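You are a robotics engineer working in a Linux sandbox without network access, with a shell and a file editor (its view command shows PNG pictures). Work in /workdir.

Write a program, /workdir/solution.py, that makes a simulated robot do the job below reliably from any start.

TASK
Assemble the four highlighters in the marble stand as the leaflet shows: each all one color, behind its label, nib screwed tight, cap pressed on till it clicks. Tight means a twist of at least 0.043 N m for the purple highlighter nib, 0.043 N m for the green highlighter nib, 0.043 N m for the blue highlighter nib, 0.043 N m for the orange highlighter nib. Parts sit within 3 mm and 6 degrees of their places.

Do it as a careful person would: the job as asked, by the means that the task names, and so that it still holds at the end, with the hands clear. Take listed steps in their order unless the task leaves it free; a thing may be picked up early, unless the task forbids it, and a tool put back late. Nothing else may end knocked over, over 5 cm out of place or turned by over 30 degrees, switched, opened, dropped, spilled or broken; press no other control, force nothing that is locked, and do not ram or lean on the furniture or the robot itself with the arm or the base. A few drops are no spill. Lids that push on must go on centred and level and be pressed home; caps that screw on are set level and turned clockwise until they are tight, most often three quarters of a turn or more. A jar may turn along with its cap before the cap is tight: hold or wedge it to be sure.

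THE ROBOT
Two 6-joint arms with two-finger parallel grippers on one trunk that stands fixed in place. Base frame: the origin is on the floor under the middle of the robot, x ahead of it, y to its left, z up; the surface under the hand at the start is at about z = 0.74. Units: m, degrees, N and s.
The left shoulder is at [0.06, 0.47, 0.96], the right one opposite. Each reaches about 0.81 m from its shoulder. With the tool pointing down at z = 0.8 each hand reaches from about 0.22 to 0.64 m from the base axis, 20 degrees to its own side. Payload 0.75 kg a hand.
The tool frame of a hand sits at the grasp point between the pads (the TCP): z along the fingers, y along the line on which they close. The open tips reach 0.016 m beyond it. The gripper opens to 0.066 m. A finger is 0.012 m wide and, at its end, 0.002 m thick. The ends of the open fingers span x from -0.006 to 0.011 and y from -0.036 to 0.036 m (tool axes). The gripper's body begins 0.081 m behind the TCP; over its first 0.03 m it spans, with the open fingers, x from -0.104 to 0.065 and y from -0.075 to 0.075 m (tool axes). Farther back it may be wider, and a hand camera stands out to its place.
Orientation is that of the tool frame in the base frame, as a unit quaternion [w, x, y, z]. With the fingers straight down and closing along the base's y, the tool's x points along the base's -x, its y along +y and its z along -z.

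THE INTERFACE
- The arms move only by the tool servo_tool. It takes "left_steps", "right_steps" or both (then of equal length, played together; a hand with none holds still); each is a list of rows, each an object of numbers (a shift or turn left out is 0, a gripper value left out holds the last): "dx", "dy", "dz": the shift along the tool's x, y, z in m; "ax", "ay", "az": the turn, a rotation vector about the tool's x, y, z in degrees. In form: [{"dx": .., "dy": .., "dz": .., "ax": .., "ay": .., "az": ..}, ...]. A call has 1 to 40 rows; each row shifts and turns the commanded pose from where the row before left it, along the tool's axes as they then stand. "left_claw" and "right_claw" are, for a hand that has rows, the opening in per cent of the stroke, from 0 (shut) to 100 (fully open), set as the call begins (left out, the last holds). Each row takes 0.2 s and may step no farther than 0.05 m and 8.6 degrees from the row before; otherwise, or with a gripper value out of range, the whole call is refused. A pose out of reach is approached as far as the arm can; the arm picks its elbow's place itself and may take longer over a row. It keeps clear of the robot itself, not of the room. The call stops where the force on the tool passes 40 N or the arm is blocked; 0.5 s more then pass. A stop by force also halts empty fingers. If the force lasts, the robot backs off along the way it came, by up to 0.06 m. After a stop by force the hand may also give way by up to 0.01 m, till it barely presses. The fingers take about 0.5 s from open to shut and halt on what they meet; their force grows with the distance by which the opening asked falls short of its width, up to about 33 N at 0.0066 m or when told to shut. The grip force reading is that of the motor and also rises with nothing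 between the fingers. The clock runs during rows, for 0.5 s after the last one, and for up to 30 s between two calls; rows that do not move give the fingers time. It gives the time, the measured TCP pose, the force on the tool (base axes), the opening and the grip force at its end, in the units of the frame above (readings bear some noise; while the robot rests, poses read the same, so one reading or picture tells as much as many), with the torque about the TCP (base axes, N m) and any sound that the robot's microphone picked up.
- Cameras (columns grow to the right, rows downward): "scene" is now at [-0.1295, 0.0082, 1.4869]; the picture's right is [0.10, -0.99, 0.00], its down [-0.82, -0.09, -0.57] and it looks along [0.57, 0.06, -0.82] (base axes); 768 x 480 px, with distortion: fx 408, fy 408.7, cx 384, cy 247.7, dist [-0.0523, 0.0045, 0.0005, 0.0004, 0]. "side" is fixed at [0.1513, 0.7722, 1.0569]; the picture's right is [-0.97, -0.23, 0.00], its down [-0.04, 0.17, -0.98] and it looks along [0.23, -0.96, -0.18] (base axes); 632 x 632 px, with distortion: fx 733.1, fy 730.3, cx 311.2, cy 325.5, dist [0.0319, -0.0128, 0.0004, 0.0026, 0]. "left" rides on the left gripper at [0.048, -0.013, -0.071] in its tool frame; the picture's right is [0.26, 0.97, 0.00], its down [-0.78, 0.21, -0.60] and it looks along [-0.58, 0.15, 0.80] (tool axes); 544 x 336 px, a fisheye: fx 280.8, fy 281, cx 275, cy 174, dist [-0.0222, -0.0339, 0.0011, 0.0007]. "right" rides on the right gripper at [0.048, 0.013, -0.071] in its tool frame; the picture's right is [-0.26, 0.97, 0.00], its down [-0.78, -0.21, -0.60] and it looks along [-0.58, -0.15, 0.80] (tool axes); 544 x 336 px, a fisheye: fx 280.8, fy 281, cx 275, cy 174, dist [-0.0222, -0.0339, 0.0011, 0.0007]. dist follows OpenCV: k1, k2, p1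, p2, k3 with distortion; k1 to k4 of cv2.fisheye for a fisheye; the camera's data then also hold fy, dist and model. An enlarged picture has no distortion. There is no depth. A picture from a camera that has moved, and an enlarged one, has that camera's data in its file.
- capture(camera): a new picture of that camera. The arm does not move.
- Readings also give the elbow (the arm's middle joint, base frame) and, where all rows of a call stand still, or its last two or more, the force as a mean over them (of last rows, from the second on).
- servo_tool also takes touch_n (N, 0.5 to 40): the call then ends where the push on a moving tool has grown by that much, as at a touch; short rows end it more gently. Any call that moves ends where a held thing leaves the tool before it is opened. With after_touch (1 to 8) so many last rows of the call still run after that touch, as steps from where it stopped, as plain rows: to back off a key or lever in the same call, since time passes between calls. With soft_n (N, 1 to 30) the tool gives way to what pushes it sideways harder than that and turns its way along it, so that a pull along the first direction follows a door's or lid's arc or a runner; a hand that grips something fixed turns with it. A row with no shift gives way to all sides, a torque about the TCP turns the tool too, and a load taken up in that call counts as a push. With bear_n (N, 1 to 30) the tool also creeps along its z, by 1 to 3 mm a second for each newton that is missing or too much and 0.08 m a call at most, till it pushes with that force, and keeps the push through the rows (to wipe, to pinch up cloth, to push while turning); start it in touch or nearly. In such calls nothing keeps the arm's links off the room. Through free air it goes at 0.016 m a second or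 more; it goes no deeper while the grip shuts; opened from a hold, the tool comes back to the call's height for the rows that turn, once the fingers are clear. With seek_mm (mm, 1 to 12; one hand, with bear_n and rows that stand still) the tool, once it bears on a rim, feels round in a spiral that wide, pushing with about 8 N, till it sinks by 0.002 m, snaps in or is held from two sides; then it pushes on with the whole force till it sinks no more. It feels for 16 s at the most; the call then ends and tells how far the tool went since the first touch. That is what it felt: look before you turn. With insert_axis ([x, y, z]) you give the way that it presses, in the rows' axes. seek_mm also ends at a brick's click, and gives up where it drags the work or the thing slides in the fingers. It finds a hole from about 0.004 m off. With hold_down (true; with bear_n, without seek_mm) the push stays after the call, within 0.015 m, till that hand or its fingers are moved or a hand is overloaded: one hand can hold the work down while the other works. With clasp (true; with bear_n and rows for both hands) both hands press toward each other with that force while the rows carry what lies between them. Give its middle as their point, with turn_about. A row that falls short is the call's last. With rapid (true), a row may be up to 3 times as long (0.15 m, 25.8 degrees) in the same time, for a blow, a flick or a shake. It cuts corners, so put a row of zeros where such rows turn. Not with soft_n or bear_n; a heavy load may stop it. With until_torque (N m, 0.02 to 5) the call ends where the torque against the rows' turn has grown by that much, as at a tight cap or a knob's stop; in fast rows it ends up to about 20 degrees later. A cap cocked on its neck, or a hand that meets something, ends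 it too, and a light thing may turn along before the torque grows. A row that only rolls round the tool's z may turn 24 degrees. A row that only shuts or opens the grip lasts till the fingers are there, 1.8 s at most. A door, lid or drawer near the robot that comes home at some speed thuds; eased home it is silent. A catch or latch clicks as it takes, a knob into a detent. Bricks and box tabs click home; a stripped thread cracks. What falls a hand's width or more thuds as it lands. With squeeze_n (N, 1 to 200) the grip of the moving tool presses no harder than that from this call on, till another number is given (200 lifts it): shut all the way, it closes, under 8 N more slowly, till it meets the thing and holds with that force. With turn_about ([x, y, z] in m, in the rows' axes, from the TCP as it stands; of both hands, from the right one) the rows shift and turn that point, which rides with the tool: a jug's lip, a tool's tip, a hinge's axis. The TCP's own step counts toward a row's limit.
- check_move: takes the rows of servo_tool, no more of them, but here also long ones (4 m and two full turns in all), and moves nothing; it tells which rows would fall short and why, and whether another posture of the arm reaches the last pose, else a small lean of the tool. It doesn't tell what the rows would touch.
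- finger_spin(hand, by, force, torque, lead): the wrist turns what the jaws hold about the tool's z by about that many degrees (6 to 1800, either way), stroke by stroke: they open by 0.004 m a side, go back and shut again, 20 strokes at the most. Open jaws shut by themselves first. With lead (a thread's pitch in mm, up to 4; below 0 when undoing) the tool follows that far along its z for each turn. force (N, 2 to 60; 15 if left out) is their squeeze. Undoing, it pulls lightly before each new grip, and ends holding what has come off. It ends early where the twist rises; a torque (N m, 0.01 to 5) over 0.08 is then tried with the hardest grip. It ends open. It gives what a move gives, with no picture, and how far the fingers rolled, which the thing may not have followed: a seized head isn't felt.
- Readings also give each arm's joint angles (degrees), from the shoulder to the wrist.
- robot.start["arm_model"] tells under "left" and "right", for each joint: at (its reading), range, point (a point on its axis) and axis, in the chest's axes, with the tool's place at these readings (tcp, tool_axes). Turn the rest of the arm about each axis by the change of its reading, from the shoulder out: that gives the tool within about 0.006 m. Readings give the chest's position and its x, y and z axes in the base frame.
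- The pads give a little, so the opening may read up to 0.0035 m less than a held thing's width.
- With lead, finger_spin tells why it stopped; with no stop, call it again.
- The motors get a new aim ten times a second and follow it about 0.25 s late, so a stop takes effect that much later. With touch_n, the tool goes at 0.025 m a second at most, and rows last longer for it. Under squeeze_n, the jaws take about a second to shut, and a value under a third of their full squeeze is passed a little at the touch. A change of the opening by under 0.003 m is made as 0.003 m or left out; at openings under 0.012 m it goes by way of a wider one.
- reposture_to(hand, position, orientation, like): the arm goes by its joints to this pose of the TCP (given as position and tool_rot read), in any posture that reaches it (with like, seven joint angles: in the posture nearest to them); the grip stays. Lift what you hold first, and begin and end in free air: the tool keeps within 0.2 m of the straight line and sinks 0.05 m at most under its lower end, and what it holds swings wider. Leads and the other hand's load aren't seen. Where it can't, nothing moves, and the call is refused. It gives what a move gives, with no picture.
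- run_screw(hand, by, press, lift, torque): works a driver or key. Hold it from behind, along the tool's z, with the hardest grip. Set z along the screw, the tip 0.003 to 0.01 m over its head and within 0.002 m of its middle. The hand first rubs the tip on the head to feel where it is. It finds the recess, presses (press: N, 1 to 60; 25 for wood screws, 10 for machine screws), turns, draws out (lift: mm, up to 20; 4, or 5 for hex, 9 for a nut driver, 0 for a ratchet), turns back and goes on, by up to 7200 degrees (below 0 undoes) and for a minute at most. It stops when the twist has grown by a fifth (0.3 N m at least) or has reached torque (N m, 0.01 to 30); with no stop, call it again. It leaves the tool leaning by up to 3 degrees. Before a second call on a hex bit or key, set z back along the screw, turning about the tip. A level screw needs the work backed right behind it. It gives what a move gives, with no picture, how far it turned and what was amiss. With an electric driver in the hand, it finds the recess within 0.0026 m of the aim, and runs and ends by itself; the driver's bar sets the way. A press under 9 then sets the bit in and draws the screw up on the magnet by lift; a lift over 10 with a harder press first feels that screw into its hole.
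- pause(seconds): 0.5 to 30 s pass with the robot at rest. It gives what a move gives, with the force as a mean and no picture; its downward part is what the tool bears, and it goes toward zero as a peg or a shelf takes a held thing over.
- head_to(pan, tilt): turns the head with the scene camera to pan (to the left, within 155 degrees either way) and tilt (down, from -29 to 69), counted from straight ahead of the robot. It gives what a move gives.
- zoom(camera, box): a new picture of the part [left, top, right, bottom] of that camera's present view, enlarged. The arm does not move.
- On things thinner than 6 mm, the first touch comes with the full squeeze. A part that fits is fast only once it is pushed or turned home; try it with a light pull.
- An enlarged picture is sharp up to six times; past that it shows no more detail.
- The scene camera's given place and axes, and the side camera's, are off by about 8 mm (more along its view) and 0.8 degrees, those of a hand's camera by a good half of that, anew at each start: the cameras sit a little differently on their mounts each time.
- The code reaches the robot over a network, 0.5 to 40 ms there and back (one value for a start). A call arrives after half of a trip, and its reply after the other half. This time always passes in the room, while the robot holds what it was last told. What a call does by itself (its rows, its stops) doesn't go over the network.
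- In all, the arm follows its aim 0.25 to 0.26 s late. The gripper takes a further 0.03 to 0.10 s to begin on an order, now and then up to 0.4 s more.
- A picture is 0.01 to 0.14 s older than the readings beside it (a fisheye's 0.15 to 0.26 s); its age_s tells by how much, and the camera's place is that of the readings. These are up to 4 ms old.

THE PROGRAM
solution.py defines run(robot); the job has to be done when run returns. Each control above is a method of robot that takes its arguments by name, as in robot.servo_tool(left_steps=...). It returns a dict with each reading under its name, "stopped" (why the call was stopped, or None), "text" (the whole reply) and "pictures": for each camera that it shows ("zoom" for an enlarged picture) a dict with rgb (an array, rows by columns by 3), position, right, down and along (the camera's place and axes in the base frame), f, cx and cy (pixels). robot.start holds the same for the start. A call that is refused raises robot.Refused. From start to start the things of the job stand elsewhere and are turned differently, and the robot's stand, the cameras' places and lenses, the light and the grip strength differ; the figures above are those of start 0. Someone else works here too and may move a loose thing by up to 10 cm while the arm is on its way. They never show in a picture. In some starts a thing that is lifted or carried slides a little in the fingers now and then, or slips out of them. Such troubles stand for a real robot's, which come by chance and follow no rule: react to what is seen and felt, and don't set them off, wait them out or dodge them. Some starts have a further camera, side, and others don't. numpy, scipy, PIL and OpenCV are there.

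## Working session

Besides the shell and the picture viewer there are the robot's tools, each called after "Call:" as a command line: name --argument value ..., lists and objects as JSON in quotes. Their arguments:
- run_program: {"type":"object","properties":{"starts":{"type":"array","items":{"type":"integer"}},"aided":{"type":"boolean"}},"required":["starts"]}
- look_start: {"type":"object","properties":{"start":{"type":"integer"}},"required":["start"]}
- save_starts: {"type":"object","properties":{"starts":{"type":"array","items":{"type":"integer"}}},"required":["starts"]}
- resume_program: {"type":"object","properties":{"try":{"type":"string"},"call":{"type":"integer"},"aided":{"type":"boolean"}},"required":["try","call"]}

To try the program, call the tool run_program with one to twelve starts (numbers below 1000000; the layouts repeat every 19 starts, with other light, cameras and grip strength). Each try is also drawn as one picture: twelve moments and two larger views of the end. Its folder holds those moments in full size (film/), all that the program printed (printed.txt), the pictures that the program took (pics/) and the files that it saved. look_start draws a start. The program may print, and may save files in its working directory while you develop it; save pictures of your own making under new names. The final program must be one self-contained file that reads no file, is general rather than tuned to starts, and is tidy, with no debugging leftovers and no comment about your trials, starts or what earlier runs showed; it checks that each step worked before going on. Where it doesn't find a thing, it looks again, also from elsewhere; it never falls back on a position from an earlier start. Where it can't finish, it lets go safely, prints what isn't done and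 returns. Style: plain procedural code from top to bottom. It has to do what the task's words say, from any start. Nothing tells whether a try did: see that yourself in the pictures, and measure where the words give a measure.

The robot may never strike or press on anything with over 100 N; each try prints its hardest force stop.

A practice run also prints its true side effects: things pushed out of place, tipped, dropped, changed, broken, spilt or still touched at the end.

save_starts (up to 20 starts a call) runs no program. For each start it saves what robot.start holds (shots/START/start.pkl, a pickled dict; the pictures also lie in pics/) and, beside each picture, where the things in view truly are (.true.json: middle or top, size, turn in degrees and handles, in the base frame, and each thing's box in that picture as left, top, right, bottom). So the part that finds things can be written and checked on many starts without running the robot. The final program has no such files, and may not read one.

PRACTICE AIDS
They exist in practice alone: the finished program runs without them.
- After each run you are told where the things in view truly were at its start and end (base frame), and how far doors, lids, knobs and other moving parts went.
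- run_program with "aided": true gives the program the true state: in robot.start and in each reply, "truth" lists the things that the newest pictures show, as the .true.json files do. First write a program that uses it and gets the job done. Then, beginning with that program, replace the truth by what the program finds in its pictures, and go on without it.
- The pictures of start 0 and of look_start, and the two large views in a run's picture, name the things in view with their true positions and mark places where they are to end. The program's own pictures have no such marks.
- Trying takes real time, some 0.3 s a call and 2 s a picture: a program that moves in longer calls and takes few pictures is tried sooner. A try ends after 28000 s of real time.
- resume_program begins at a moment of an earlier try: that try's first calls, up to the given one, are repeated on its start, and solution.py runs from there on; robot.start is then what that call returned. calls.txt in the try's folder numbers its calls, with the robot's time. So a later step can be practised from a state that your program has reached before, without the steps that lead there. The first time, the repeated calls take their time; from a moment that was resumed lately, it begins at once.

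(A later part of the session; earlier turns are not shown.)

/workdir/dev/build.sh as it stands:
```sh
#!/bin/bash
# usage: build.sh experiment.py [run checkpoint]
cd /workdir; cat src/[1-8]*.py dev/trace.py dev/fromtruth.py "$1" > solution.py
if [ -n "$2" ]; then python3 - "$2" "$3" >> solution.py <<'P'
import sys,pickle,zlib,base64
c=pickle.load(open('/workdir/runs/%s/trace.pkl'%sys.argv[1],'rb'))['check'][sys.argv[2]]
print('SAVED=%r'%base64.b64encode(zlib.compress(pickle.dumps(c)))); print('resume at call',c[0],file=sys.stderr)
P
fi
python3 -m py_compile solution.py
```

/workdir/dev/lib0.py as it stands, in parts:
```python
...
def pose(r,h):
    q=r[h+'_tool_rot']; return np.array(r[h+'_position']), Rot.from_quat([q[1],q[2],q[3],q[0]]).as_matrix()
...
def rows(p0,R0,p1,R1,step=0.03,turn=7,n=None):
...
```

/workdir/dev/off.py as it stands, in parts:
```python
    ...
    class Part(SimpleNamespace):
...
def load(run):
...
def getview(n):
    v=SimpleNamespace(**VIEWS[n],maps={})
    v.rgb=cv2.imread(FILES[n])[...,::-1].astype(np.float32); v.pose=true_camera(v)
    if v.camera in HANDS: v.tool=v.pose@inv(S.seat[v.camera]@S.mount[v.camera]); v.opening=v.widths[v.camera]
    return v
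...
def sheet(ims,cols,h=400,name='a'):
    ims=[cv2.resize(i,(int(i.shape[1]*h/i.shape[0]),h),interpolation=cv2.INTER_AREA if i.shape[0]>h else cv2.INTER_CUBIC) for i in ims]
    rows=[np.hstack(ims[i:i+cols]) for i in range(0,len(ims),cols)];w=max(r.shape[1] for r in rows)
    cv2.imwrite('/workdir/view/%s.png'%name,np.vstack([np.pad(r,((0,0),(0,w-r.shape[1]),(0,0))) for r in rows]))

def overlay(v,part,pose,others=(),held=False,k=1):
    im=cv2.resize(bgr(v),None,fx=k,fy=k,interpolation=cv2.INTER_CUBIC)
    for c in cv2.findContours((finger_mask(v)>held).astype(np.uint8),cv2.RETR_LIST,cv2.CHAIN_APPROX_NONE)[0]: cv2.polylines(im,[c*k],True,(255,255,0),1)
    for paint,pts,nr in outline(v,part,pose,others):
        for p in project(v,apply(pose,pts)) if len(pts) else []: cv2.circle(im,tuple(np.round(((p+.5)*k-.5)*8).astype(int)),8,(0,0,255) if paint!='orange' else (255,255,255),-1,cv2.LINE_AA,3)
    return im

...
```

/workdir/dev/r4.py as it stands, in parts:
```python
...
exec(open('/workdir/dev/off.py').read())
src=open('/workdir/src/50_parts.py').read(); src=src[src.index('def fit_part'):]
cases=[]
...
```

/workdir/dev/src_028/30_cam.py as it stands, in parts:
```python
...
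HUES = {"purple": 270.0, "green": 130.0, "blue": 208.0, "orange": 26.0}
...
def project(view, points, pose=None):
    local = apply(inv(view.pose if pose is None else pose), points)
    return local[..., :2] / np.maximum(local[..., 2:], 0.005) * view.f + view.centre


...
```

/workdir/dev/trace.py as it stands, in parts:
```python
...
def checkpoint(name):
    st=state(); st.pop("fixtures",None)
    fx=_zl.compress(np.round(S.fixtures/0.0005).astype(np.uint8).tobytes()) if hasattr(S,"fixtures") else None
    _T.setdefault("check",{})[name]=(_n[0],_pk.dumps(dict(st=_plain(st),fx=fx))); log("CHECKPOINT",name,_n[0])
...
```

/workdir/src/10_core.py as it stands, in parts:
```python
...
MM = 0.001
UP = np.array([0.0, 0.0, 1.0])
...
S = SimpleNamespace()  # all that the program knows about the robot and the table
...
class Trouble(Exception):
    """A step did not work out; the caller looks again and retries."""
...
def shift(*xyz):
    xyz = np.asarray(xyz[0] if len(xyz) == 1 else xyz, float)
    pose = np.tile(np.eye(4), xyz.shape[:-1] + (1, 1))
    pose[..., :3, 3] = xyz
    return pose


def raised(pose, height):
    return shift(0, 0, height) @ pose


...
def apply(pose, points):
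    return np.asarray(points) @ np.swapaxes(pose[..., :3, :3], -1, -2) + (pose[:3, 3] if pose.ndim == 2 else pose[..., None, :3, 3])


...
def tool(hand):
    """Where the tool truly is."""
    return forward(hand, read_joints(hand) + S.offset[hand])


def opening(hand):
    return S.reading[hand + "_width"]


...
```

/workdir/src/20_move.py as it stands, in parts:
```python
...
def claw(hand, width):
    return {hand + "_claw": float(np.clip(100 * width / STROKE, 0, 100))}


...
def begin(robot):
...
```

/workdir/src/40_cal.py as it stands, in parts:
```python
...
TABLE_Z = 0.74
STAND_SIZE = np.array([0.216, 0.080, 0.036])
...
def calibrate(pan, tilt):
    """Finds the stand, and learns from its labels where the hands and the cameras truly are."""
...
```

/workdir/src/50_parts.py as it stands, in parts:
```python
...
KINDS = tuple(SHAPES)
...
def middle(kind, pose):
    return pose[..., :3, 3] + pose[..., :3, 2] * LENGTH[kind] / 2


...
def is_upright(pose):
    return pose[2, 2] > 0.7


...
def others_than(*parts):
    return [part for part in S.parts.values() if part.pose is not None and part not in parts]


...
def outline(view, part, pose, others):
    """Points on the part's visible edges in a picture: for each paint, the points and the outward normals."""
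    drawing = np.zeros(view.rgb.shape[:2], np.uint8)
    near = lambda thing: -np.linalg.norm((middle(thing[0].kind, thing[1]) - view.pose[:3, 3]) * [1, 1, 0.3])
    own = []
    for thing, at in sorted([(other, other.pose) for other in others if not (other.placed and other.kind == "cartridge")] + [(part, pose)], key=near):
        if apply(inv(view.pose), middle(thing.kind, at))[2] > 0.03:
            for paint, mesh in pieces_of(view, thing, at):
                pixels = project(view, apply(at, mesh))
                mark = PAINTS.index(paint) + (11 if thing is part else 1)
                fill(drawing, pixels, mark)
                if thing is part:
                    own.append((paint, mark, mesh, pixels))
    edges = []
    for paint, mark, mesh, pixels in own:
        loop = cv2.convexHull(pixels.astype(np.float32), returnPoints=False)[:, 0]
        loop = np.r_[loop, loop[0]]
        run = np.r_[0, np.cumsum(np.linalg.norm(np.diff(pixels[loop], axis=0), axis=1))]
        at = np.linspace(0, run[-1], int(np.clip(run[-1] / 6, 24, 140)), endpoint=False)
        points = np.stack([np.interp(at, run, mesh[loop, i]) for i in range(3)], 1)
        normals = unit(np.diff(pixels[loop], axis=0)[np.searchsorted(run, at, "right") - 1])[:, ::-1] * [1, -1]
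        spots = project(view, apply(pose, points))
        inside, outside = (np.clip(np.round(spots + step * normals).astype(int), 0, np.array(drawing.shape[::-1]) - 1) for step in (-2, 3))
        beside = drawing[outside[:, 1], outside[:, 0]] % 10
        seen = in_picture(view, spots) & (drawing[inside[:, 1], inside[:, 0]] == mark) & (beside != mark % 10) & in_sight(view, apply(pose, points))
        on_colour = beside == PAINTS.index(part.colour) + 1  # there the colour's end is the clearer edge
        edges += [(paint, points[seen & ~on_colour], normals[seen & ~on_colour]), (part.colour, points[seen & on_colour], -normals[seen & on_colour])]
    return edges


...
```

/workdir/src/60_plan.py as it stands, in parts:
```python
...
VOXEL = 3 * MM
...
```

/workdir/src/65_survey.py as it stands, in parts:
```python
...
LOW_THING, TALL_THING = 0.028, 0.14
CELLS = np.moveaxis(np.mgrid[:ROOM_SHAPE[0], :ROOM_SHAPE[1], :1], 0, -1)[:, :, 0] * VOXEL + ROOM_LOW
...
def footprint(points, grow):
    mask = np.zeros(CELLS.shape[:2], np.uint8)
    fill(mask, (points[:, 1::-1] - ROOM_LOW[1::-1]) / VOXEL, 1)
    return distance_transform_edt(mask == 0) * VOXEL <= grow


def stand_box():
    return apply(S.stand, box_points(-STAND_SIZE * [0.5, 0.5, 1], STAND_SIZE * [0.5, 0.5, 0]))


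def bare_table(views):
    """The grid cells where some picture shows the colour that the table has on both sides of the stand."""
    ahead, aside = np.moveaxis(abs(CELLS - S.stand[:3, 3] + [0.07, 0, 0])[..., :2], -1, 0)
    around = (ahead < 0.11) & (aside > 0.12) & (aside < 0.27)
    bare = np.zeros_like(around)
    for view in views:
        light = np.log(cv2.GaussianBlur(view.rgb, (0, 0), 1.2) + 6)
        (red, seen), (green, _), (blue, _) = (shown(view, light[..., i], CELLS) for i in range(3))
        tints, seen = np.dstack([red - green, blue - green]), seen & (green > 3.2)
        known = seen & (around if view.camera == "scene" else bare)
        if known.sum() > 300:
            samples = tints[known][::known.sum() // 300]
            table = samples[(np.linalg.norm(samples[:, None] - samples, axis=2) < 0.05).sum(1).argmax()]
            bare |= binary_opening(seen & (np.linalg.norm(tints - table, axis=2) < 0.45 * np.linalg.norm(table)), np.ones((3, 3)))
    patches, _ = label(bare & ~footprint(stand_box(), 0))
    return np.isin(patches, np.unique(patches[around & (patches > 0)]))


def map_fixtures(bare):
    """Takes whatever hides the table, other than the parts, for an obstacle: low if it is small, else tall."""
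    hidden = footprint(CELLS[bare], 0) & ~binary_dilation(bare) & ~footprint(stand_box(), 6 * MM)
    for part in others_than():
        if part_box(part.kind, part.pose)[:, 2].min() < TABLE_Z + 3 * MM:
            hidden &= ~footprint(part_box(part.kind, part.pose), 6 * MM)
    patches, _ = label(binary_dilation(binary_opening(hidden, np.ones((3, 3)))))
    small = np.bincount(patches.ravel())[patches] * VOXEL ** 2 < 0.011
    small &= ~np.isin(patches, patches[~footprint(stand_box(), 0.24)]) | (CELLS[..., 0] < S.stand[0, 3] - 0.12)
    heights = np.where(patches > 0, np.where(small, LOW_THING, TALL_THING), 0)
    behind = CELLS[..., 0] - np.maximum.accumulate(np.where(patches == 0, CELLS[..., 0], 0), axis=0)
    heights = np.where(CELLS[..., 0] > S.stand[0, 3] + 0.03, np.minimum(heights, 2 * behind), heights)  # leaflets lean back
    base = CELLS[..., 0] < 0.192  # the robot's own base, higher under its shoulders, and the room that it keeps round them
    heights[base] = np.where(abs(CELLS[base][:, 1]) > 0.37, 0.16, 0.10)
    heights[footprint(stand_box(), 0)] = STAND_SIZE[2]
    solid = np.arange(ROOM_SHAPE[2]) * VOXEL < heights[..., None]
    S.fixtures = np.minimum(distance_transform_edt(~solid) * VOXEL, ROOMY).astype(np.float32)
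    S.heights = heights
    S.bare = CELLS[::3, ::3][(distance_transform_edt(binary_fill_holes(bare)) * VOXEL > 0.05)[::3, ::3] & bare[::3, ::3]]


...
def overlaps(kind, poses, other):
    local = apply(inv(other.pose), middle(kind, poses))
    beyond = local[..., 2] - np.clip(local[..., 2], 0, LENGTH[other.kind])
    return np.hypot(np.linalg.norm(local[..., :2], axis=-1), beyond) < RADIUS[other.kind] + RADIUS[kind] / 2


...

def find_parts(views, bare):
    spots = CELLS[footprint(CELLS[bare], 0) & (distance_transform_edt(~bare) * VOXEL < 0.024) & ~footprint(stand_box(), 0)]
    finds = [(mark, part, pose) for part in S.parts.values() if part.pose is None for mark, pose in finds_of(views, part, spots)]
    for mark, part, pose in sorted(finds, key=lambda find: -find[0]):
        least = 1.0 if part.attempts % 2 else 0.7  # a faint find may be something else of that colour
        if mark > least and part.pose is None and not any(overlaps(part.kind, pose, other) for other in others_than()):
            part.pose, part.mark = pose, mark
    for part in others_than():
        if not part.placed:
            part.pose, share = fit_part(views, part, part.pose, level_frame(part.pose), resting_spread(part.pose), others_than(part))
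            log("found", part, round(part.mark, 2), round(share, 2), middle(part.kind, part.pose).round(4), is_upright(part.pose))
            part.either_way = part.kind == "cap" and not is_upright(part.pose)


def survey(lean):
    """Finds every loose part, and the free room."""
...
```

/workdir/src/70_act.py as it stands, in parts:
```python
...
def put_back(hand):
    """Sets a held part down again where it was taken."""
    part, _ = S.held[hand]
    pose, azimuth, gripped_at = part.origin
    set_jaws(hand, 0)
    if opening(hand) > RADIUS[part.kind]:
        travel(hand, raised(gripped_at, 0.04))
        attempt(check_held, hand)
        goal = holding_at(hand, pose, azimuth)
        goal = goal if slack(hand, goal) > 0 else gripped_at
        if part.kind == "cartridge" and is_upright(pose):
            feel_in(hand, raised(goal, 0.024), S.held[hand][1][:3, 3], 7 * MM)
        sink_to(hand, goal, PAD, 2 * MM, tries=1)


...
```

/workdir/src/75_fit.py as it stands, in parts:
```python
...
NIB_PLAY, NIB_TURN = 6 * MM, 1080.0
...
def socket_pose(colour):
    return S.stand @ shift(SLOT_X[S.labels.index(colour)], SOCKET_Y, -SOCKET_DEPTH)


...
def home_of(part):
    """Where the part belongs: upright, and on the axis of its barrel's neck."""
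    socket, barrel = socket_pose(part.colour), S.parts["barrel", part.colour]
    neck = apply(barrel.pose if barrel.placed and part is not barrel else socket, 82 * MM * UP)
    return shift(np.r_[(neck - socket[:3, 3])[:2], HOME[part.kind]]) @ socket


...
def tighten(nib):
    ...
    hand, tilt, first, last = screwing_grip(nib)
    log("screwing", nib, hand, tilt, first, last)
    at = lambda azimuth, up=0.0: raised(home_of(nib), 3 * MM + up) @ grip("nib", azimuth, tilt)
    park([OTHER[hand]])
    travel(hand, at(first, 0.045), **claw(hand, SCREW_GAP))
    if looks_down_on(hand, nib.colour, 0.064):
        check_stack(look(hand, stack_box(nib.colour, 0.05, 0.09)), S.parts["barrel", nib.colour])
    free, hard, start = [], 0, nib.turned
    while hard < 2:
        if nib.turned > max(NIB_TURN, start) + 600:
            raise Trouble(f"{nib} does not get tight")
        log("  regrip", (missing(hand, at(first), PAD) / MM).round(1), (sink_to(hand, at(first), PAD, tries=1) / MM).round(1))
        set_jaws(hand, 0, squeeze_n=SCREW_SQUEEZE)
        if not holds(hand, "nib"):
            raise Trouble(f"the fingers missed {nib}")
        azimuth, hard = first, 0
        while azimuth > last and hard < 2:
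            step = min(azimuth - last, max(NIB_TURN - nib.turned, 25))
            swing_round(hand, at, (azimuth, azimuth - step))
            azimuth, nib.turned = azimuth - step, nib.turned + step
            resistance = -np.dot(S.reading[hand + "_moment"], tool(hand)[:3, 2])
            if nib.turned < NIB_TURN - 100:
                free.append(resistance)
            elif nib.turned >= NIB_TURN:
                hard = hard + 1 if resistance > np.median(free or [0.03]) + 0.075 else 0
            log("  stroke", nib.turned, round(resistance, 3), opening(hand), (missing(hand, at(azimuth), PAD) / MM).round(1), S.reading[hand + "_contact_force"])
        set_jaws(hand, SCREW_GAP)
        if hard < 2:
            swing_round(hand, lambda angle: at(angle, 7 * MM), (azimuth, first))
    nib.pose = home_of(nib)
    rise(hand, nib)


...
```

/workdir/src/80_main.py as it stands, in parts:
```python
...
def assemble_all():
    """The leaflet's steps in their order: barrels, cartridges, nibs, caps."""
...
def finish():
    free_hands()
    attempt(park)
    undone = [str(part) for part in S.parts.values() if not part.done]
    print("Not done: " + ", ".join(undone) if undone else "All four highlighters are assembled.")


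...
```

View /workdir/view/a.png

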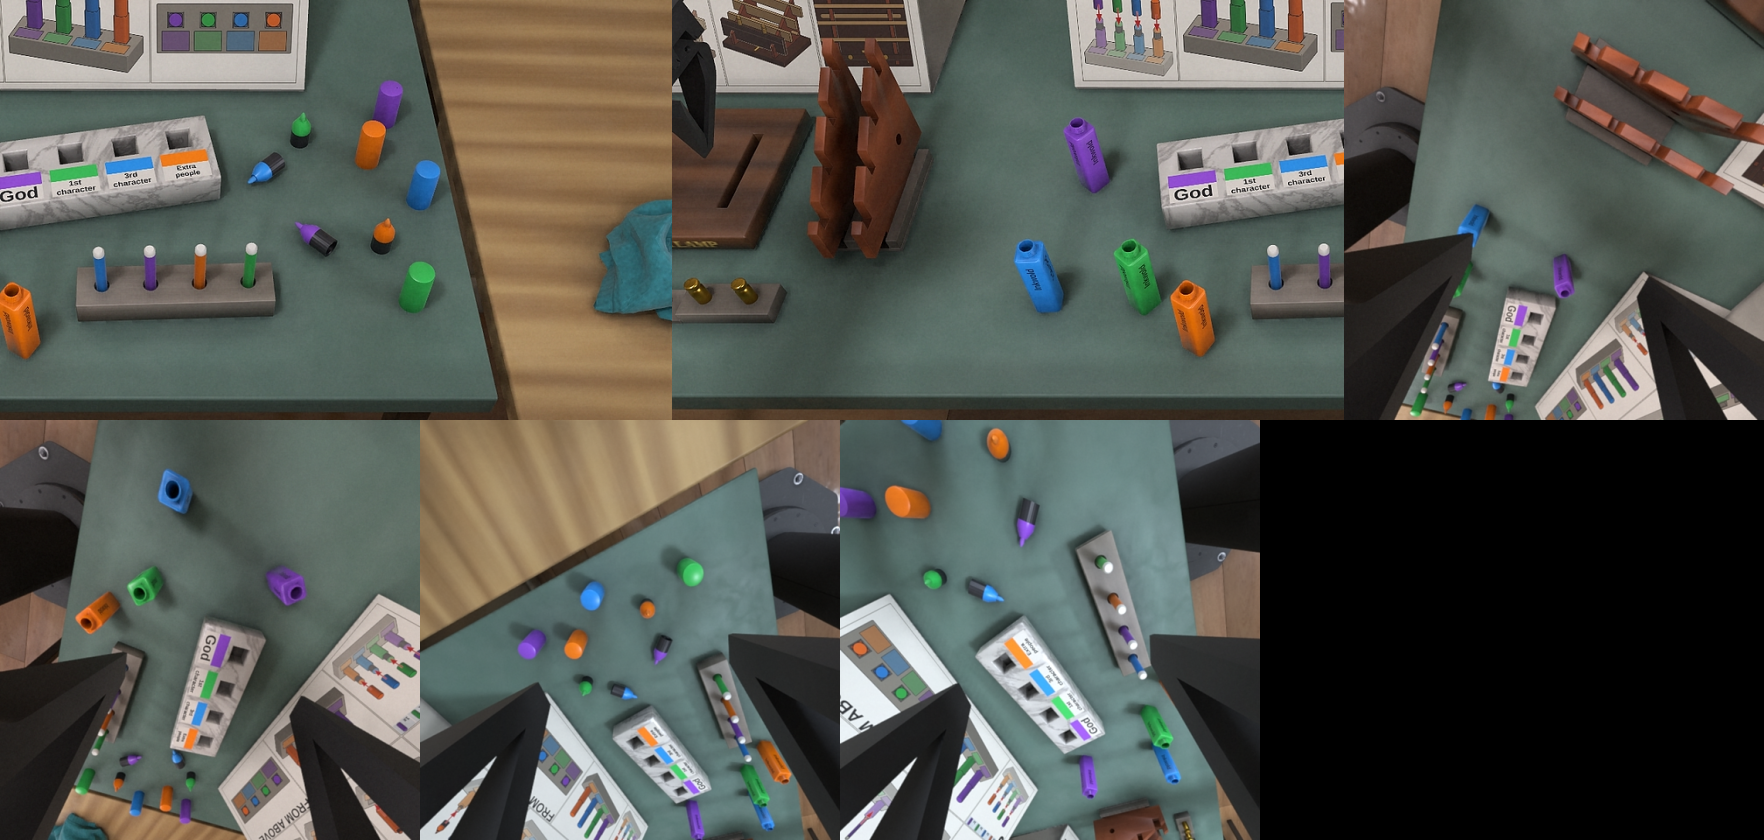

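```bash
cd /workdir; cat > dev/s3.py <<'E'
# true mark vs best false mark, over saved surveys
exec(open('/workdir/dev/off.py').read())
import re,time
def log(*a): pass
def one(run):
    load(run); n=TR['check']['survey'][0]
    ns=[k for k in VIEWS if k<=n][-6:]; views=[getview(k) for k in ns]
    st=pickle.loads(TR['check']['survey'][1])['st']; S.stand=st['stand']
    known={k:d['pose'] for k,d in st['parts'].items()}
    if run=='032_start40': known['cartridge','orange']=shift(0.3445,-0.039,0.744)
    S.parts={k:Part(*k) for k in known}
    bare=bare_table(views); rec={}
    global finds_of
    f0=finds_of
    def f(views,part,spots):
        r=f0(views,part,spots)
        c=middle(part.kind,known[part.kind,part.colour])
        far=spots[np.linalg.norm((spots-c)[:,:2],axis=1)>0.05]
        r2=f0(views,part,far)
        t=max([m for m,p in r if np.linalg.norm(middle(part.kind,p)-c)<0.008],default=0)
        fl=max([(m,middle(part.kind,p).round(2).tolist(),bool(is_upright(p))) for m,p in r+r2 if np.linalg.norm(middle(part.kind,p)-c)>0.015 and not any(overlaps(part.kind,p,Part(k[0],k[1],q)) for k,q in known.items())],default=(0,))
        rec[part.kind,part.colour]=(t,fl); return r
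    finds_of=f; find_parts(views,bare); finds_of=f0
    wrong=[k for k,p in S.parts.items() if p.pose is None or np.linalg.norm(middle(k[0],p.pose)-middle(k[0],known[k]))>0.005]
    return run,{kind:round(float(min(v[0] for k,v in rec.items() if k[0]==kind)),2) for kind in KINDS},'false',sorted([(round(float(v[1][0]),2),k,v[1][1:]) for k,v in rec.items()])[-1:],'WRONG' if wrong else '',wrong
from multiprocessing import Pool
with Pool(2) as P:
    for r in P.imap(one,sys.argv[1:]): print(*r,flush=True)
E
python3 - <<'E'
s=open('/workdir/src/50_parts.py').read()
s=s.replace('''        on_colour = beside''','''        if part.kind == "cartridge" and is_upright(pose):
            seen &= apply(pose, points)[:, 2] > TABLE_Z + LOW_THING  # the rack hides the rest
        on_colour = beside''')
open('/workdir/src/50_parts.py','w').write(s)
s=open('/workdir/src/65_survey.py').read()
s=s.replace('''~footprint(stand_box(), 0)]
    finds =''','''~footprint(stand_box(), 0)]
    spots = spots[abs(spots[:, 1] - S.stand[1, 3]) < 0.44]
    finds =''')
open('/workdir/src/65_survey.py','w').write(s)
E
nproc; time python3 dev/s3.py $(ls runs | grep -E '^03[12]')
```

```text
2
031_start38 {'barrel': 1.78, 'cartridge': 1.37, 'nib': 1.48, 'cap': 1.75} false [(0.85, ('nib', 'orange'), ([0.38, 0.32, 0.76], True))]  []
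031_start42 {'barrel': 1.47, 'cartridge': 1.08, 'nib': 1.42, 'cap': 1.52} false [(1.17, ('nib', 'orange'), ([0.39, 0.5, 0.76], True))]  []
031_start43 {'barrel': 1.68, 'cartridge': 1.51, 'nib': 1.54, 'cap': 1.71} false [(1.45, ('cap', 'green'), ([0.3, 0.02, 0.75], False))]  []
031_start44 {'barrel': 1.49, 'cartridge': 1.21, 'nib': 1.5, 'cap': 1.62} false [(1.09, ('nib', 'orange'), ([0.38, 0.59, 0.76], True))]  []
031_start46 {'barrel': 1.77, 'cartridge': 1.3, 'nib': 1.54, 'cap': 1.82} false [(0.82, ('cartridge', 'orange'), ([0.29, 0.04, 0.78], True))]  []
031_start48 {'barrel': 1.6, 'cartridge': 1.14, 'nib': 1.27, 'cap': 1.4} false [(0.83, ('barrel', 'blue'), ([0.46, -0.18, 0.78], True))]  []
031_start51 {'barrel': 1.67, 'cartridge': 1.36, 'nib': 1.63, 'cap': 1.59} false [(1.0, ('nib', 'orange'), ([0.33, 0.41, 0.76], True))]  []
031_start53 {'barrel': 1.7, 'cartridge': 1.34, 'nib': 1.25, 'cap': 1.56} false [(0.95, ('nib', 'orange'), ([0.35, 0.51, 0.76], True))]  []
032_start40 {'barrel': 1.66, 'cartridge': 0.96, 'nib': 1.54, 'cap': 1.62} false [(0.94, ('cartridge', 'green'), ([0.35, 0.17, 0.78], True))]  []
032_start41 {'barrel': 1.72, 'cartridge': 1.55, 'nib': 1.48, 'cap': 1.73} false [(0.84, ('nib', 'orange'), ([0.57, 0.47, 0.76], True))]  []
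032_start47 {'barrel': 1.66, 'cartridge': 1.28, 'nib': 1.43, 'cap': 1.6} false [(1.16, ('nib', 'orange'), ([0.34, 0.51, 0.76], True))]  []
032_start49 {'barrel': 1.7, 'cartridge': 1.11, 'nib': 1.59, 'cap': 1.54} false [(0.96, ('nib', 'orange'), ([0.33, 0.41, 0.76], True))]  []
032_start50 {'barrel': 1.75, 'cartridge': 1.5, 'nib': 1.3, 'cap': 1.69} false [(1.23, ('cap', 'purple'), ([0.3, 0.07, 0.75], False))]  []
032_start52 {'barrel': 1.47, 'cartridge': 0.83, 'nib': 1.18, 'cap': 1.25} false [(0.86, ('nib', 'orange'), ([0.38, 0.41, 0.76], True))]  []
032_start54 {'barrel': 1.58, 'cartridge': 1.17, 'nib': 1.26, 'cap': 1.4} false [(1.07, ('nib', 'orange'), ([0.38, 0.56, 0.76], True))]  []
032_start55 {'barrel': 1.79, 'cartridge': 1.53, 'nib': 1.65, 'cap': 1.61} false [(0.9, ('nib', 'orange'), ([0.44, 0.4, 0.76], True))]  []
032_start56 {'barrel': 1.6, 'cartridge': 1.36, 'nib': 1.62, 'cap': 1.59} false [(0.81, ('cartridge', 'orange'), ([0.36, -0.13, 0.78], True))]  []
real	5m9.560s
user	9m53.312s
sys	0m3.870s
```

```bash
cd /workdir; grep -E "calibration" -A3 runs/032_start52/log.txt | cut -c1-600; cat > /tmp/a.py <<'E'
exec(open('/workdir/dev/off.py').read())
load('032_start52'); n=TR['check']['survey'][0]
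ns=[k for k in VIEWS if k<=n][-6:]; st=pickle.loads(TR['check']['survey'][1])['st']; S.parts={k:Part(**d) for k,d in st['parts'].items()}
ims=[]
for key in (('cartridge','green'),('cartridge','purple')):
  p=S.parts[key]
  for k in ns:
    v=getview(k); c=project(v,middle(p.kind,p.pose)); im=overlay(v,p,p.pose,others_than(p),k=3)
    im=cv2.getRectSubPix(im,(260,260),tuple((c*3).astype(float))); ims.append(im)
sheet(ims,6,260)
E
python3 /tmp/a.py
```

```text
[50 83s] calibration 22 [0.9 3.  1.3 2.4 3.4 1.9 2.7 1.3 3.  5.9 4.3 3.1 1.4 0.9 1.2 2.  1.7 4.6 2.8 1.6 2.1 0.9] {'left': array([-1.4154,  0.5996,  0.0236,  4.3795,  0.6973, -0.5932]), 'right': array([ 0.7519,  0.2925, -0.1345, -0.4376, -0.0987,  0.347 ])} [ 0.4646  0.0144  0.7724  0.      0.     -1.4999]
[51 83s] stand 160 0.0
[63 102s] found the purple barrel 1.49 0.66 [ 0.5625 -0.1153  0.7823] True
[63 102s] found the green barrel 1.47 0.66 [0.3706 0.1441 0.7823] True
```

View /workdir/view/a.png

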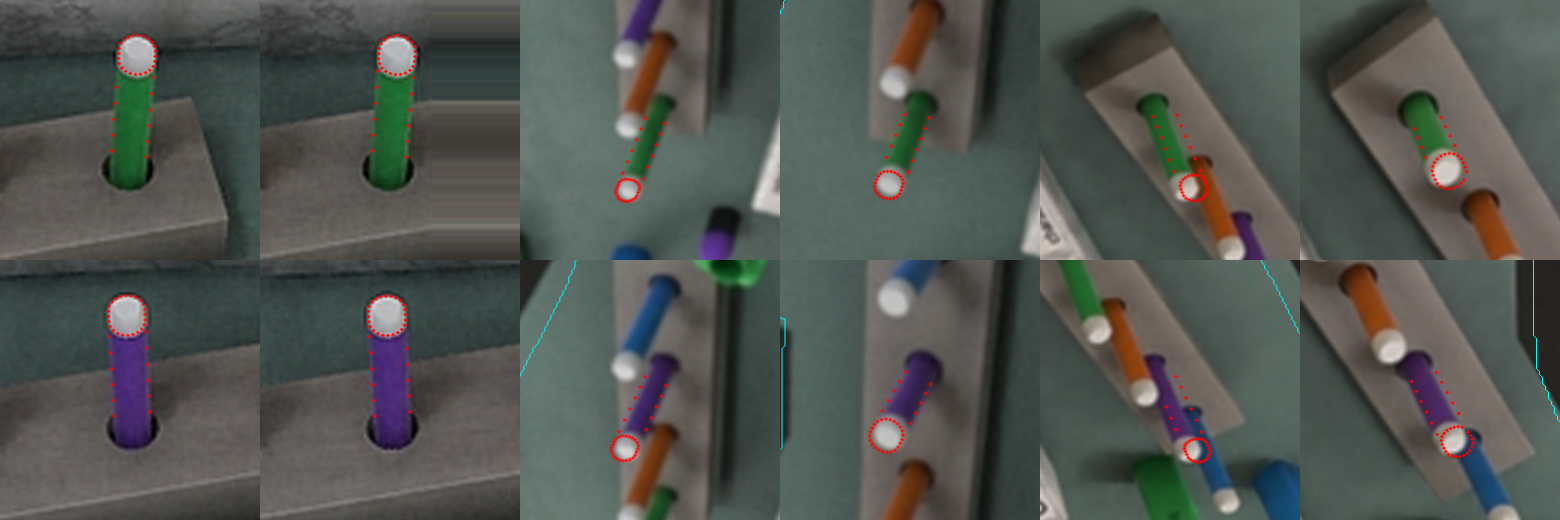

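```bash
cd /workdir; python3 - <<'E'
s=open('/workdir/src/65_survey.py').read()
a=s.index('def find_parts'); b=s.index('    for mark, part, pose in sorted(finds')
s=s[:a]+'''def find_parts(views, bare):
    covered = distance_transform_edt(~bare) * VOXEL
    spots = CELLS[footprint(CELLS[bare], 0) & (covered < 0.024) & ~footprint(stand_box(), 0) & (abs(CELLS[..., 1] - S.stand[1, 3]) < 0.44)]
    racked = lambda part, pose: part.kind == "cartridge" and is_upright(pose) and covered[footprint(pose[None, :3, 3], 0)].min(initial=1) > 7 * MM
    finds = [(mark + 0.25 * racked(part, pose), part, pose) for part in S.parts.values() if part.pose is None for mark, pose in finds_of(views, part, spots)]
'''+s[b:]
open('/workdir/src/65_survey.py','w').write(s)
E
cat > dev/sl.py <<'E'
import re,glob,sys,numpy as np
for f in sorted(glob.glob('/workdir/runs/%s*/log.txt'%sys.argv[1])):
    L=open(f).read().split('\n')
    for i,l in enumerate(L):
        v=[np.array(x.split(),float) for x in re.findall(r'\[([-\d. e]+)\]',l)]
        if '] held' in l and len(v)>=3 and (abs(v[0]-v[1]).max()>3 or abs(v[2]).max()>4): print(f[14:25],l[:150])
        if '] check' in l and len(v)>=1 and abs(v[0]).max()>6.5: print(f[14:25],l[:150], '| after put' if 'put miss' in L[i-1] else '')
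E
python3 dev/sl.py 032; grep -B6 -A3 -E "^\[(561|601|858) .*held" runs/031_start42/log.txt | grep -E "check|take|held" | cut -c1-150
```

```text
032_start47 [150 231s] held barrel 0.92 [ 3.2  0.2 10.8] was [1.9 0.  6.7] [-0.1 -2.   0.1] width 0.0208
032_start54 [388 544s] held nib 0.54 [-3.2 -0.6 12. ] was [ 0.2 -0.   9.1] [-0.  -1.8 -0. ] width 0.0171
032_start54 [501 726s] held nib 0.88 [-4.6 -0.1  8.7] was [-0.4  0.   8.7] [-0.   0.8 -0.5] width 0.0171
[546 802s] held nib 0.89 [ 1.2 -0.3  7.8] was [ 0.6 -0.   8. ] [-0.  -0.3  0. ] width 0.0172
[552 806s] check nib orange 1.0 [ 5.1  1.4 -0.9] 0.4
[552 806s] LEG the orange nib right tilt 45.0 take 0.0 put 135.0 final True ease 0.85 [ 0.6   -0.007  0.822] True
[554 812s] check nib orange 1.0 [ 0.   0.4 -1. ] 0.1
[557 814s]   take miss [ 0.5 -0.1  0.6]
[561 822s] held nib 1.0 [ 5.3 -0.5  6.2] was [1.  0.  8.4] [-0.   1.2  0. ] width 0.0169
[593 861s] LEG the green nib right tilt 52.5 take 0.0 put 120.0 final False ease 0.65 [0.345 0.003 0.74 ] True
[595 873s] check nib green 0.99 [ 1.4 -0.2 -1. ] 1.9
[597 875s]   take miss [ 0.4 -0.5 -0.8]
[601 884s] held nib 0.69 [ 2.6 -0.4 11.3] was [-0.5 -0.  10.1] [ 0.1  0.4 -0.1] width 0.0172
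[607 889s] check nib green 0.99 [-1.7 -2.  -1.6] 0.5
[607 889s] LEG the green nib left tilt 37.5 take 15.0 put 97.5 final True ease 0.89 [0.586 0.095 0.822] True
[842 1275s] held cap 0.92 [ 0.  -0.4  9. ] was [ 1.  -0.   7.9] [-0.1  0.3 -0. ] width 0.0211
[848 1280s] check cap green 0.78 [ 0.2  0.  -0.4] 0.7
[848 1280s] LEG the green cap left tilt 30.0 take 7.5 put 22.5 final True ease 1.05 [0.586 0.095 0.822] True
[851 1291s] check cap green 0.94 [-0.9  0.6 -0.7] 0.8
[854 1294s]   take miss [-0.9 -0.  -0.3]
[858 1302s] held cap 0.59 [ 0.2 -0.5 14. ] was [ 0.5 -0.   8.7] [-0.2 -1.6  0.1] width 0.0211
```

```bash
cd /workdir; cat > dev/au.py <<'E'
import pickle,glob,sys,re,collections,numpy as np
for d in sorted(glob.glob('/workdir/runs/%s*'%sys.argv[1])):
    T=pickle.load(open(d+'/trace.pkl','rb')); H=collections.Counter(str(c[3].get('heard')) for c in T['calls'] if c[3].get('heard'))
    L=open(d+'/log.txt').read().split('\n'); out=[]
    for i,l in enumerate(L):
        if 'stroke' in l and 'stroke' not in L[i+1] and 'regrip' not in L[i+1]:
            s=[x.split()[3:5] for x in L[i-2:i+1] if 'stroke' in x]; out.append('%s:%s'%(s[-1][0][:4],'/'.join(x[1][:5] for x in s[-2:])))
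    F=max(np.linalg.norm(c[3][h+'_contact_force']) for c in T['calls'] for h in ('left','right'))
    print(d[-11:],dict(H),*out,'F%.0f'%F,'sought',sum('sought' in l for l in L),'trouble',sum('TROUBLE' in l for l in L))
E
python3 dev/au.py 031; python3 dev/au.py 032
```

```text
031_start38 {'snap': 4} 1130:0.195/0.242 1155:0.113/0.129 1160:0.078/0.145 1155:0.088/0.119 F19 sought 2 trouble 1
031_start42 {'snap': 2} 1205:0.099/0.148 1110:0.207/0.19 1105:0.143/0.206 F21 sought 4 trouble 7
031_start43 {'snap': 4} 1152:0.213/0.118 1130:0.033/0.103 1105:0.011/0.022 1105:0.115/0.134 F24 sought 2 trouble 0
031_start44 {'snap': 4} 1130:0.207/0.251 1130:0.11/0.101 1130:0.215/0.131 1155:0.13/0.17 F21 sought 1 trouble 0
031_start46 {'snap': 4} 1105:0.121/0.08 1130:0.075/0.088 1200:0.106/0.18 1130:0.165/0.265 F21 sought 3 trouble 0
031_start48 {'snap': 4} 1130:0.093/0.133 1155:0.172/0.176 1130:0.25/0.21 1130:0.226/0.107 F24 sought 3 trouble 1
031_start51 {'snap': 4} 1130:0.221/0.148 1105:0.071/0.109 1152:0.212/0.143 1130:0.124/0.075 F19 sought 4 trouble 0
031_start53 {'snap': 4} 1110:0.133/0.224 1155:0.168/0.229 1105:0.169/0.156 1130:0.24/0.149 F22 sought 8 trouble 3
032_start40 {'snap': 4} 1130:0.145/0.14 1152:0.152/0.108 1130:0.119/0.119 1152:0.155/0.158 F18 sought 1 trouble 1
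032_start41 {'snap': 4} 1155:0.124/0.08 1205:0.164/0.144 1155:0.057/0.156 1130:0.197/0.214 F20 sought 2 trouble 0
032_start47 {'snap': 4} 1105:0.078/0.154 1130:0.064/0.07 1110:0.167/0.109 1205:0.206/0.193 F23 sought 1 trouble 6
032_start49 {'snap': 4} 1110:0.158/0.086 1130:0.203/0.034 1130:0.157/0.148 1130:0.176/0.107 F20 sought 5 trouble 0
032_start50 {'snap': 4} 1180:0.117/0.122 1102:0.098/0.066 1105:0.059/0.123 1152:0.146/0.086 F21 sought 2 trouble 1
032_start52 {'snap': 4} 1205:0.178/0.196 1110:0.115/0.131 1110:0.075/0.181 1105:0.104/0.084 F20 sought 1 trouble 1
032_start54 {'snap': 4} 1152:0.165/0.093 1155:0.089/0.196 1155:0.081/0.174 1110:0.231/0.157 F23 sought 1 trouble 0
032_start55 {'snap': 4} 1152:0.171/0.089 1130:0.192/0.128 1152:0.092/0.017 1140:0.057/0.176 F22 sought 1 trouble 0
032_start56 {'snap': 4} 1130:0.155/0.101 1110:0.176/0.172 1105:0.062/0.058 1155:0.13/0.199 F20 sought 1 trouble 0
```

```bash
cd /workdir; cat > dev/tq.py <<'E'
import glob,sys,numpy as np,cv2
im=np.full((600,1400,3),255,np.uint8); allfree=[]; rows=[]
for d in sorted(sum([glob.glob('/workdir/runs/%s*'%a) for a in sys.argv[1:]],[])):
    cur=None; seqs=[]
    for l in open(d+'/log.txt'):
        if 'screwing' in l: cur=[]; seqs.append((l.split()[4:],cur))
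        elif 'stroke' in l: x=l.split(); cur.append((float(x[3]),float(x[4])))
    for name,s in seqs:
        s=np.array(s)
        if len(s)<3: continue
        m=np.median(s[s[:,0]<980,1]); allfree+=list(s[s[:,0]<980,1]-m)
        P=np.c_[s[:,0]*1.05,500-(s[:,1]-m)*1500].astype(np.int32)
        for p in P: cv2.circle(im,tuple(map(int,p)),2,(200,0,0),-1)
        cv2.polylines(im,[P[s[:,0]>=1000]],False,(0,0,255),1)
        rows.append((round(s[-2:,1].mean()-m,3),d[-7:],' '.join(name),round(m,3),round(np.std(s[s[:,0]<980,1]),3),[(int(a),round(b-m,2)) for a,b in s[s[:,0]>950].tolist()]))
cv2.line(im,(0,500),(1400,500),(0,0,0)); cv2.line(im,(0,388),(1400,388),(0,150,0)); cv2.line(im,(1134,0),(1134,600),(0,150,0)); cv2.imwrite('/workdir/view/a.png',im)
print(np.percentile(allfree,[1,5,25,75,95,99,100]).round(3))
for r in sorted(rows)[:10]: print(*[str(x).replace('np.float64','') for x in r])
E
python3 dev/tq.py 031 032
```

```text
[-0.058 -0.041 -0.015  0.015  0.048  0.069  0.113]
0.084 start40 purple nib left 7.5 90.0 -60.0 0.035 0.014 [(1080, (0.03)), (1105, (0.08)), (1130, (0.08))]
0.091 start47 blue nib left 22.5 97.5 -7.5 -0.024 0.027 [(975, (0.0)), (1080, (0.01)), (1105, (0.09)), (1130, (0.09))]
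0.093 start43 blue nib left 30.0 67.5 0.0 -0.076 0.019 [(975, (0.04)), (1042, (0.01)), (1080, (0.09)), (1105, (0.1))]
0.095 start50 orange nib right 30.0 150.0 52.5 -0.013 0.019 [(1005, (0.05)), (1080, (0.11)), (1102, (0.08))]
0.096 start38 green nib right 30.0 180.0 135.0 0.007 0.018 [(975, (0.01)), (1020, (-0.03)), (1065, (-0.03)), (1090, (0.05)), (1110, (0.05)), (1135, (0.08)), (1155, (0.11))]
0.096 start44 green nib left 15.0 285.0 157.5 0.01 0.028 [(1050, (-0.05)), (1080, (0.07)), (1105, (0.1)), (1130, (0.09))]
0.1 start38 blue nib right 15.0 180.0 105.0 0.022 0.025 [(1005, (-0.03)), (1080, (-0.01)), (1105, (0.06)), (1130, (0.09)), (1155, (0.11))]
0.1 start41 green nib left 15.0 82.5 -30.0 0.002 0.011 [(1042, (0.04)), (1080, (0.05)), (1105, (0.03)), (1130, (0.12)), (1155, (0.08))]
0.1 start56 green nib right 22.5 30.0 -82.5 -0.04 0.02 [(1042, (-0.0)), (1080, (0.1)), (1105, (0.1))]
0.102 start51 purple nib left 15.0 120.0 -22.5 -0.012 0.017 [(1027, (-0.05)), (1080, (0.08)), (1105, (0.12))]
```

View /workdir/view/a.png

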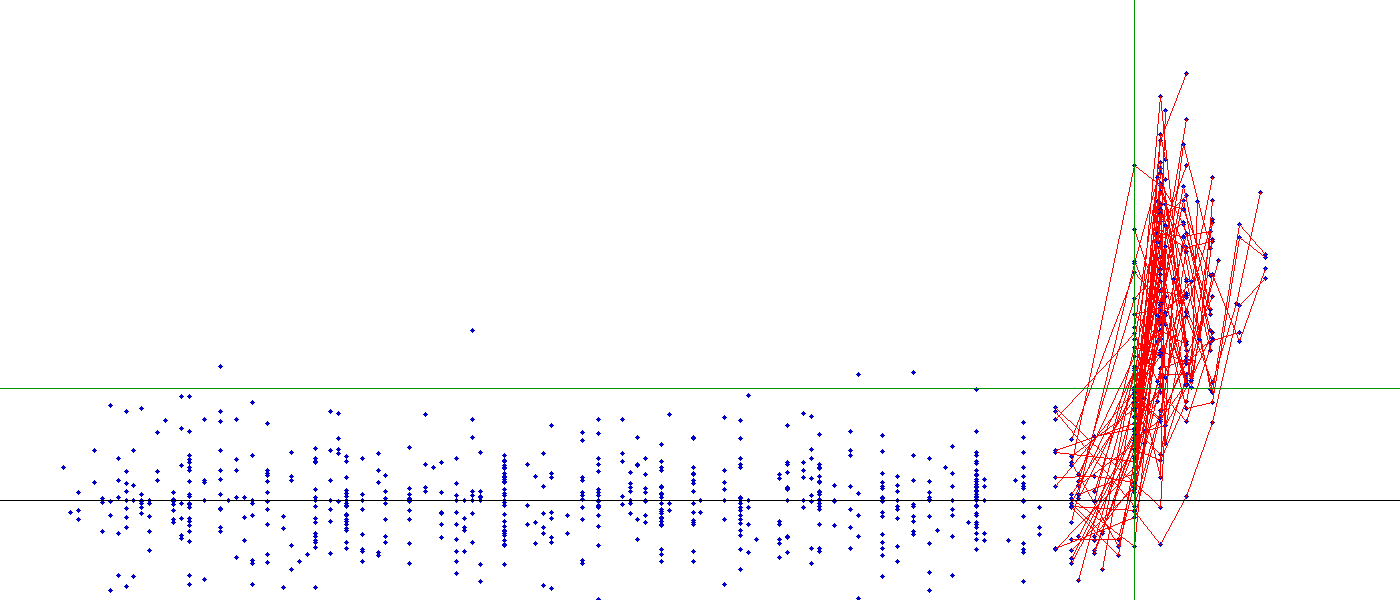

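```bash
cd /workdir; python3 - <<'E'
s=open('src/75_fit.py').read()
s=s.replace("while hard < 2:","while hard < 3:").replace("""        azimuth, hard = first, 0
        while azimuth > last and hard < 2:""","""        azimuth = first
        while azimuth > last and hard < 3:""").replace("        if hard < 2:","        if hard < 3:")
s=s.replace("hard = hard + 1 if resistance > np.median(free or [0.03]) + 0.075 else 0","hard = hard + 1 if resistance > np.median(free or [0.03]) + 0.07 else max(hard - 0.5, 0)")
open('src/75_fit.py','w').write(s)
s=open('src/65_survey.py').read()
a=s.index('def find_parts'); b=s.index('    for mark, part, pose in sorted(finds')
s=s[:a]+'''def find_parts(views, bare):
    covered, stand = distance_transform_edt(~bare) * VOXEL, footprint(stand_box(), 0)
    on_table = CELLS[footprint(CELLS[bare], 0) & (covered < 0.024) & ~stand & (abs(CELLS[..., 1] - S.stand[1, 3]) < 0.44)]
    sockets = np.any([footprint(socket_pose(colour)[None, :3, 3], 0.014) for colour in HUES], 0)
    on_stand = CELLS[stand & ~sockets] + STAND_SIZE[2] * UP
    finds = []
    for part in S.parts.values():
        spots = np.vstack([on_table, on_stand]) if part.attempts else on_table  # one that slipped may have stayed on the stand
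        for mark, pose in finds_of(views, part, spots) if part.pose is None else ():
            racked = part.kind == "cartridge" and is_upright(pose) and covered[footprint(pose[None, :3, 3], 0)].max() > 7 * MM
            finds.append((mark + 0.25 * racked - 0.25 * lies_on_stand(part.kind, pose), part, pose))
            if part.attempts: log("  candidate", part, round(mark, 2), middle(part.kind, pose).round(3), is_upright(pose))
'''+s[b:]
s=s.replace('''def bare_table(views)''','''def lies_on_stand(kind, pose):
    return min(pose[2, 3], middle(kind, pose)[2]) > TABLE_Z + STAND_SIZE[2] - 5 * MM


def bare_table(views)''')
s=s.replace('''    heights[footprint(stand_box(), 0)] = STAND_SIZE[2]
''','''    stand = footprint(stand_box(), 0)
    heights[stand] = STAND_SIZE[2]
    for part in others_than():
        if not part.placed and lies_on_stand(part.kind, part.pose):  # round it, the fingertips may come down to the marble
            heights[stand & footprint(middle(part.kind, part.pose)[None], 0.04)] -= 12 * MM
''')
open('src/65_survey.py','w').write(s)
E
cat > dev/e2.py <<'E'
MAXT = 40
_rng=np.random.default_rng()
_send0,_take0=send,take
_arm={}; _dropped=set()
def take(leg):
    _take0(leg)
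    if str(leg.part) not in _dropped and _rng.random()<P_DROP:
        _dropped.add(str(leg.part)); _arm[leg.hand]=float(_rng.choice([0.0,_rng.uniform(0.1,0.9),_rng.uniform(0.6,1),1.0]))
def send(commands,**o):
    for hand in commands:
        if hand in _arm and S.held[hand]:
            f=_arm.pop(hand); poses=commands[hand]; n=int(round(f*len(poses)))
            if n: _send0({hand:poses[:n]+poses[n-1:n]*2})
            log("DROP",S.held[hand][0],round(f,2),(tool(hand)@S.held[hand][1])[:3,3].round(3))
            _send0({hand:[S.command[hand]]*6},**claw(hand,opening(hand)+0.012)); raise Trouble("dropped")
    return _send0(commands,**o)
def tighten(nib):
    nib.pose=home_of(nib); nib.pose=raised(nib.pose,NIB_PLAY); nib.done=True
    raise _Skip()
class _Skip(Exception): pass
_as0=assemble
def assemble(part):
    try: _as0(part)
    except _Skip: pass
P_DROP=0.6
def main(robot):
    global KINDS
    begin(robot); calibrate(0,50); survey(0); checkpoint("survey")
    for colour in HUES: S.parts["cap",colour].done=True
    assemble_all(); finish()
E
dev/build.sh dev/e2.py; python3 - <<'E'
exec(open('/workdir/dev/off.py').read())
load('032_start40'); n=TR['check']['survey'][0]
views=[getview(k) for k in [k for k in VIEWS if k<=n][-6:]]
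S.parts={k:Part(*k) for k in S.parts}
for p in S.parts.values(): p.attempts=2
import time; t=time.time(); bare=bare_table(views)
L=[]
def log(*a): L.append(a)
find_parts(views,bare); map_fixtures(bare); print(time.time()-t)
for a in L:
    if a[0]=='found' and a[1].kind=='cartridge' or a[0]!='found' and a[3][2]>0.772 and not a[4]: print(*a)
E
```

```text
23.5869197845459
  candidate the purple cartridge 1.02 [0.446 0.134 0.78 ] False
  candidate the purple cartridge 0.91 [0.45  0.116 0.78 ] False
  candidate the purple cartridge 0.71 [0.445 0.139 0.78 ] False
  candidate the purple cartridge 0.67 [0.451 0.104 0.78 ] False
  candidate the green cartridge 1.02 [0.456 0.083 0.781] False
  candidate the green cartridge 1.06 [0.458 0.065 0.781] False
  candidate the green cartridge 0.71 [0.461 0.053 0.78 ] False
  candidate the green cartridge 0.62 [0.454 0.098 0.781] False
  candidate the blue cartridge 1.07 [0.466 0.014 0.78 ] False
  candidate the blue cartridge 0.9 [0.461 0.03  0.78 ] False
  candidate the blue cartridge 0.7 [0.463 0.041 0.78 ] False
  candidate the blue cartridge 0.72 [0.468 0.005 0.78 ] False
  candidate the orange cartridge 0.85 [ 0.471 -0.021  0.78 ] False
  candidate the orange cartridge 0.96 [ 0.475 -0.036  0.78 ] False
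  candidate the orange cartridge 0.7 [ 0.472 -0.01   0.781] False
  candidate the orange cartridge 0.68 [ 0.476 -0.042  0.78 ] False
found the purple cartridge 1.38 0.75 [0.3435 0.003  0.7808] True
found the green cartridge 1.21 0.56 [ 0.3464 -0.081   0.7811] True
found the blue cartridge 1.43 0.74 [0.3427 0.045  0.7809] True
found the orange cartridge 1.44 0.69 [ 0.3457 -0.039   0.781 ] True
```

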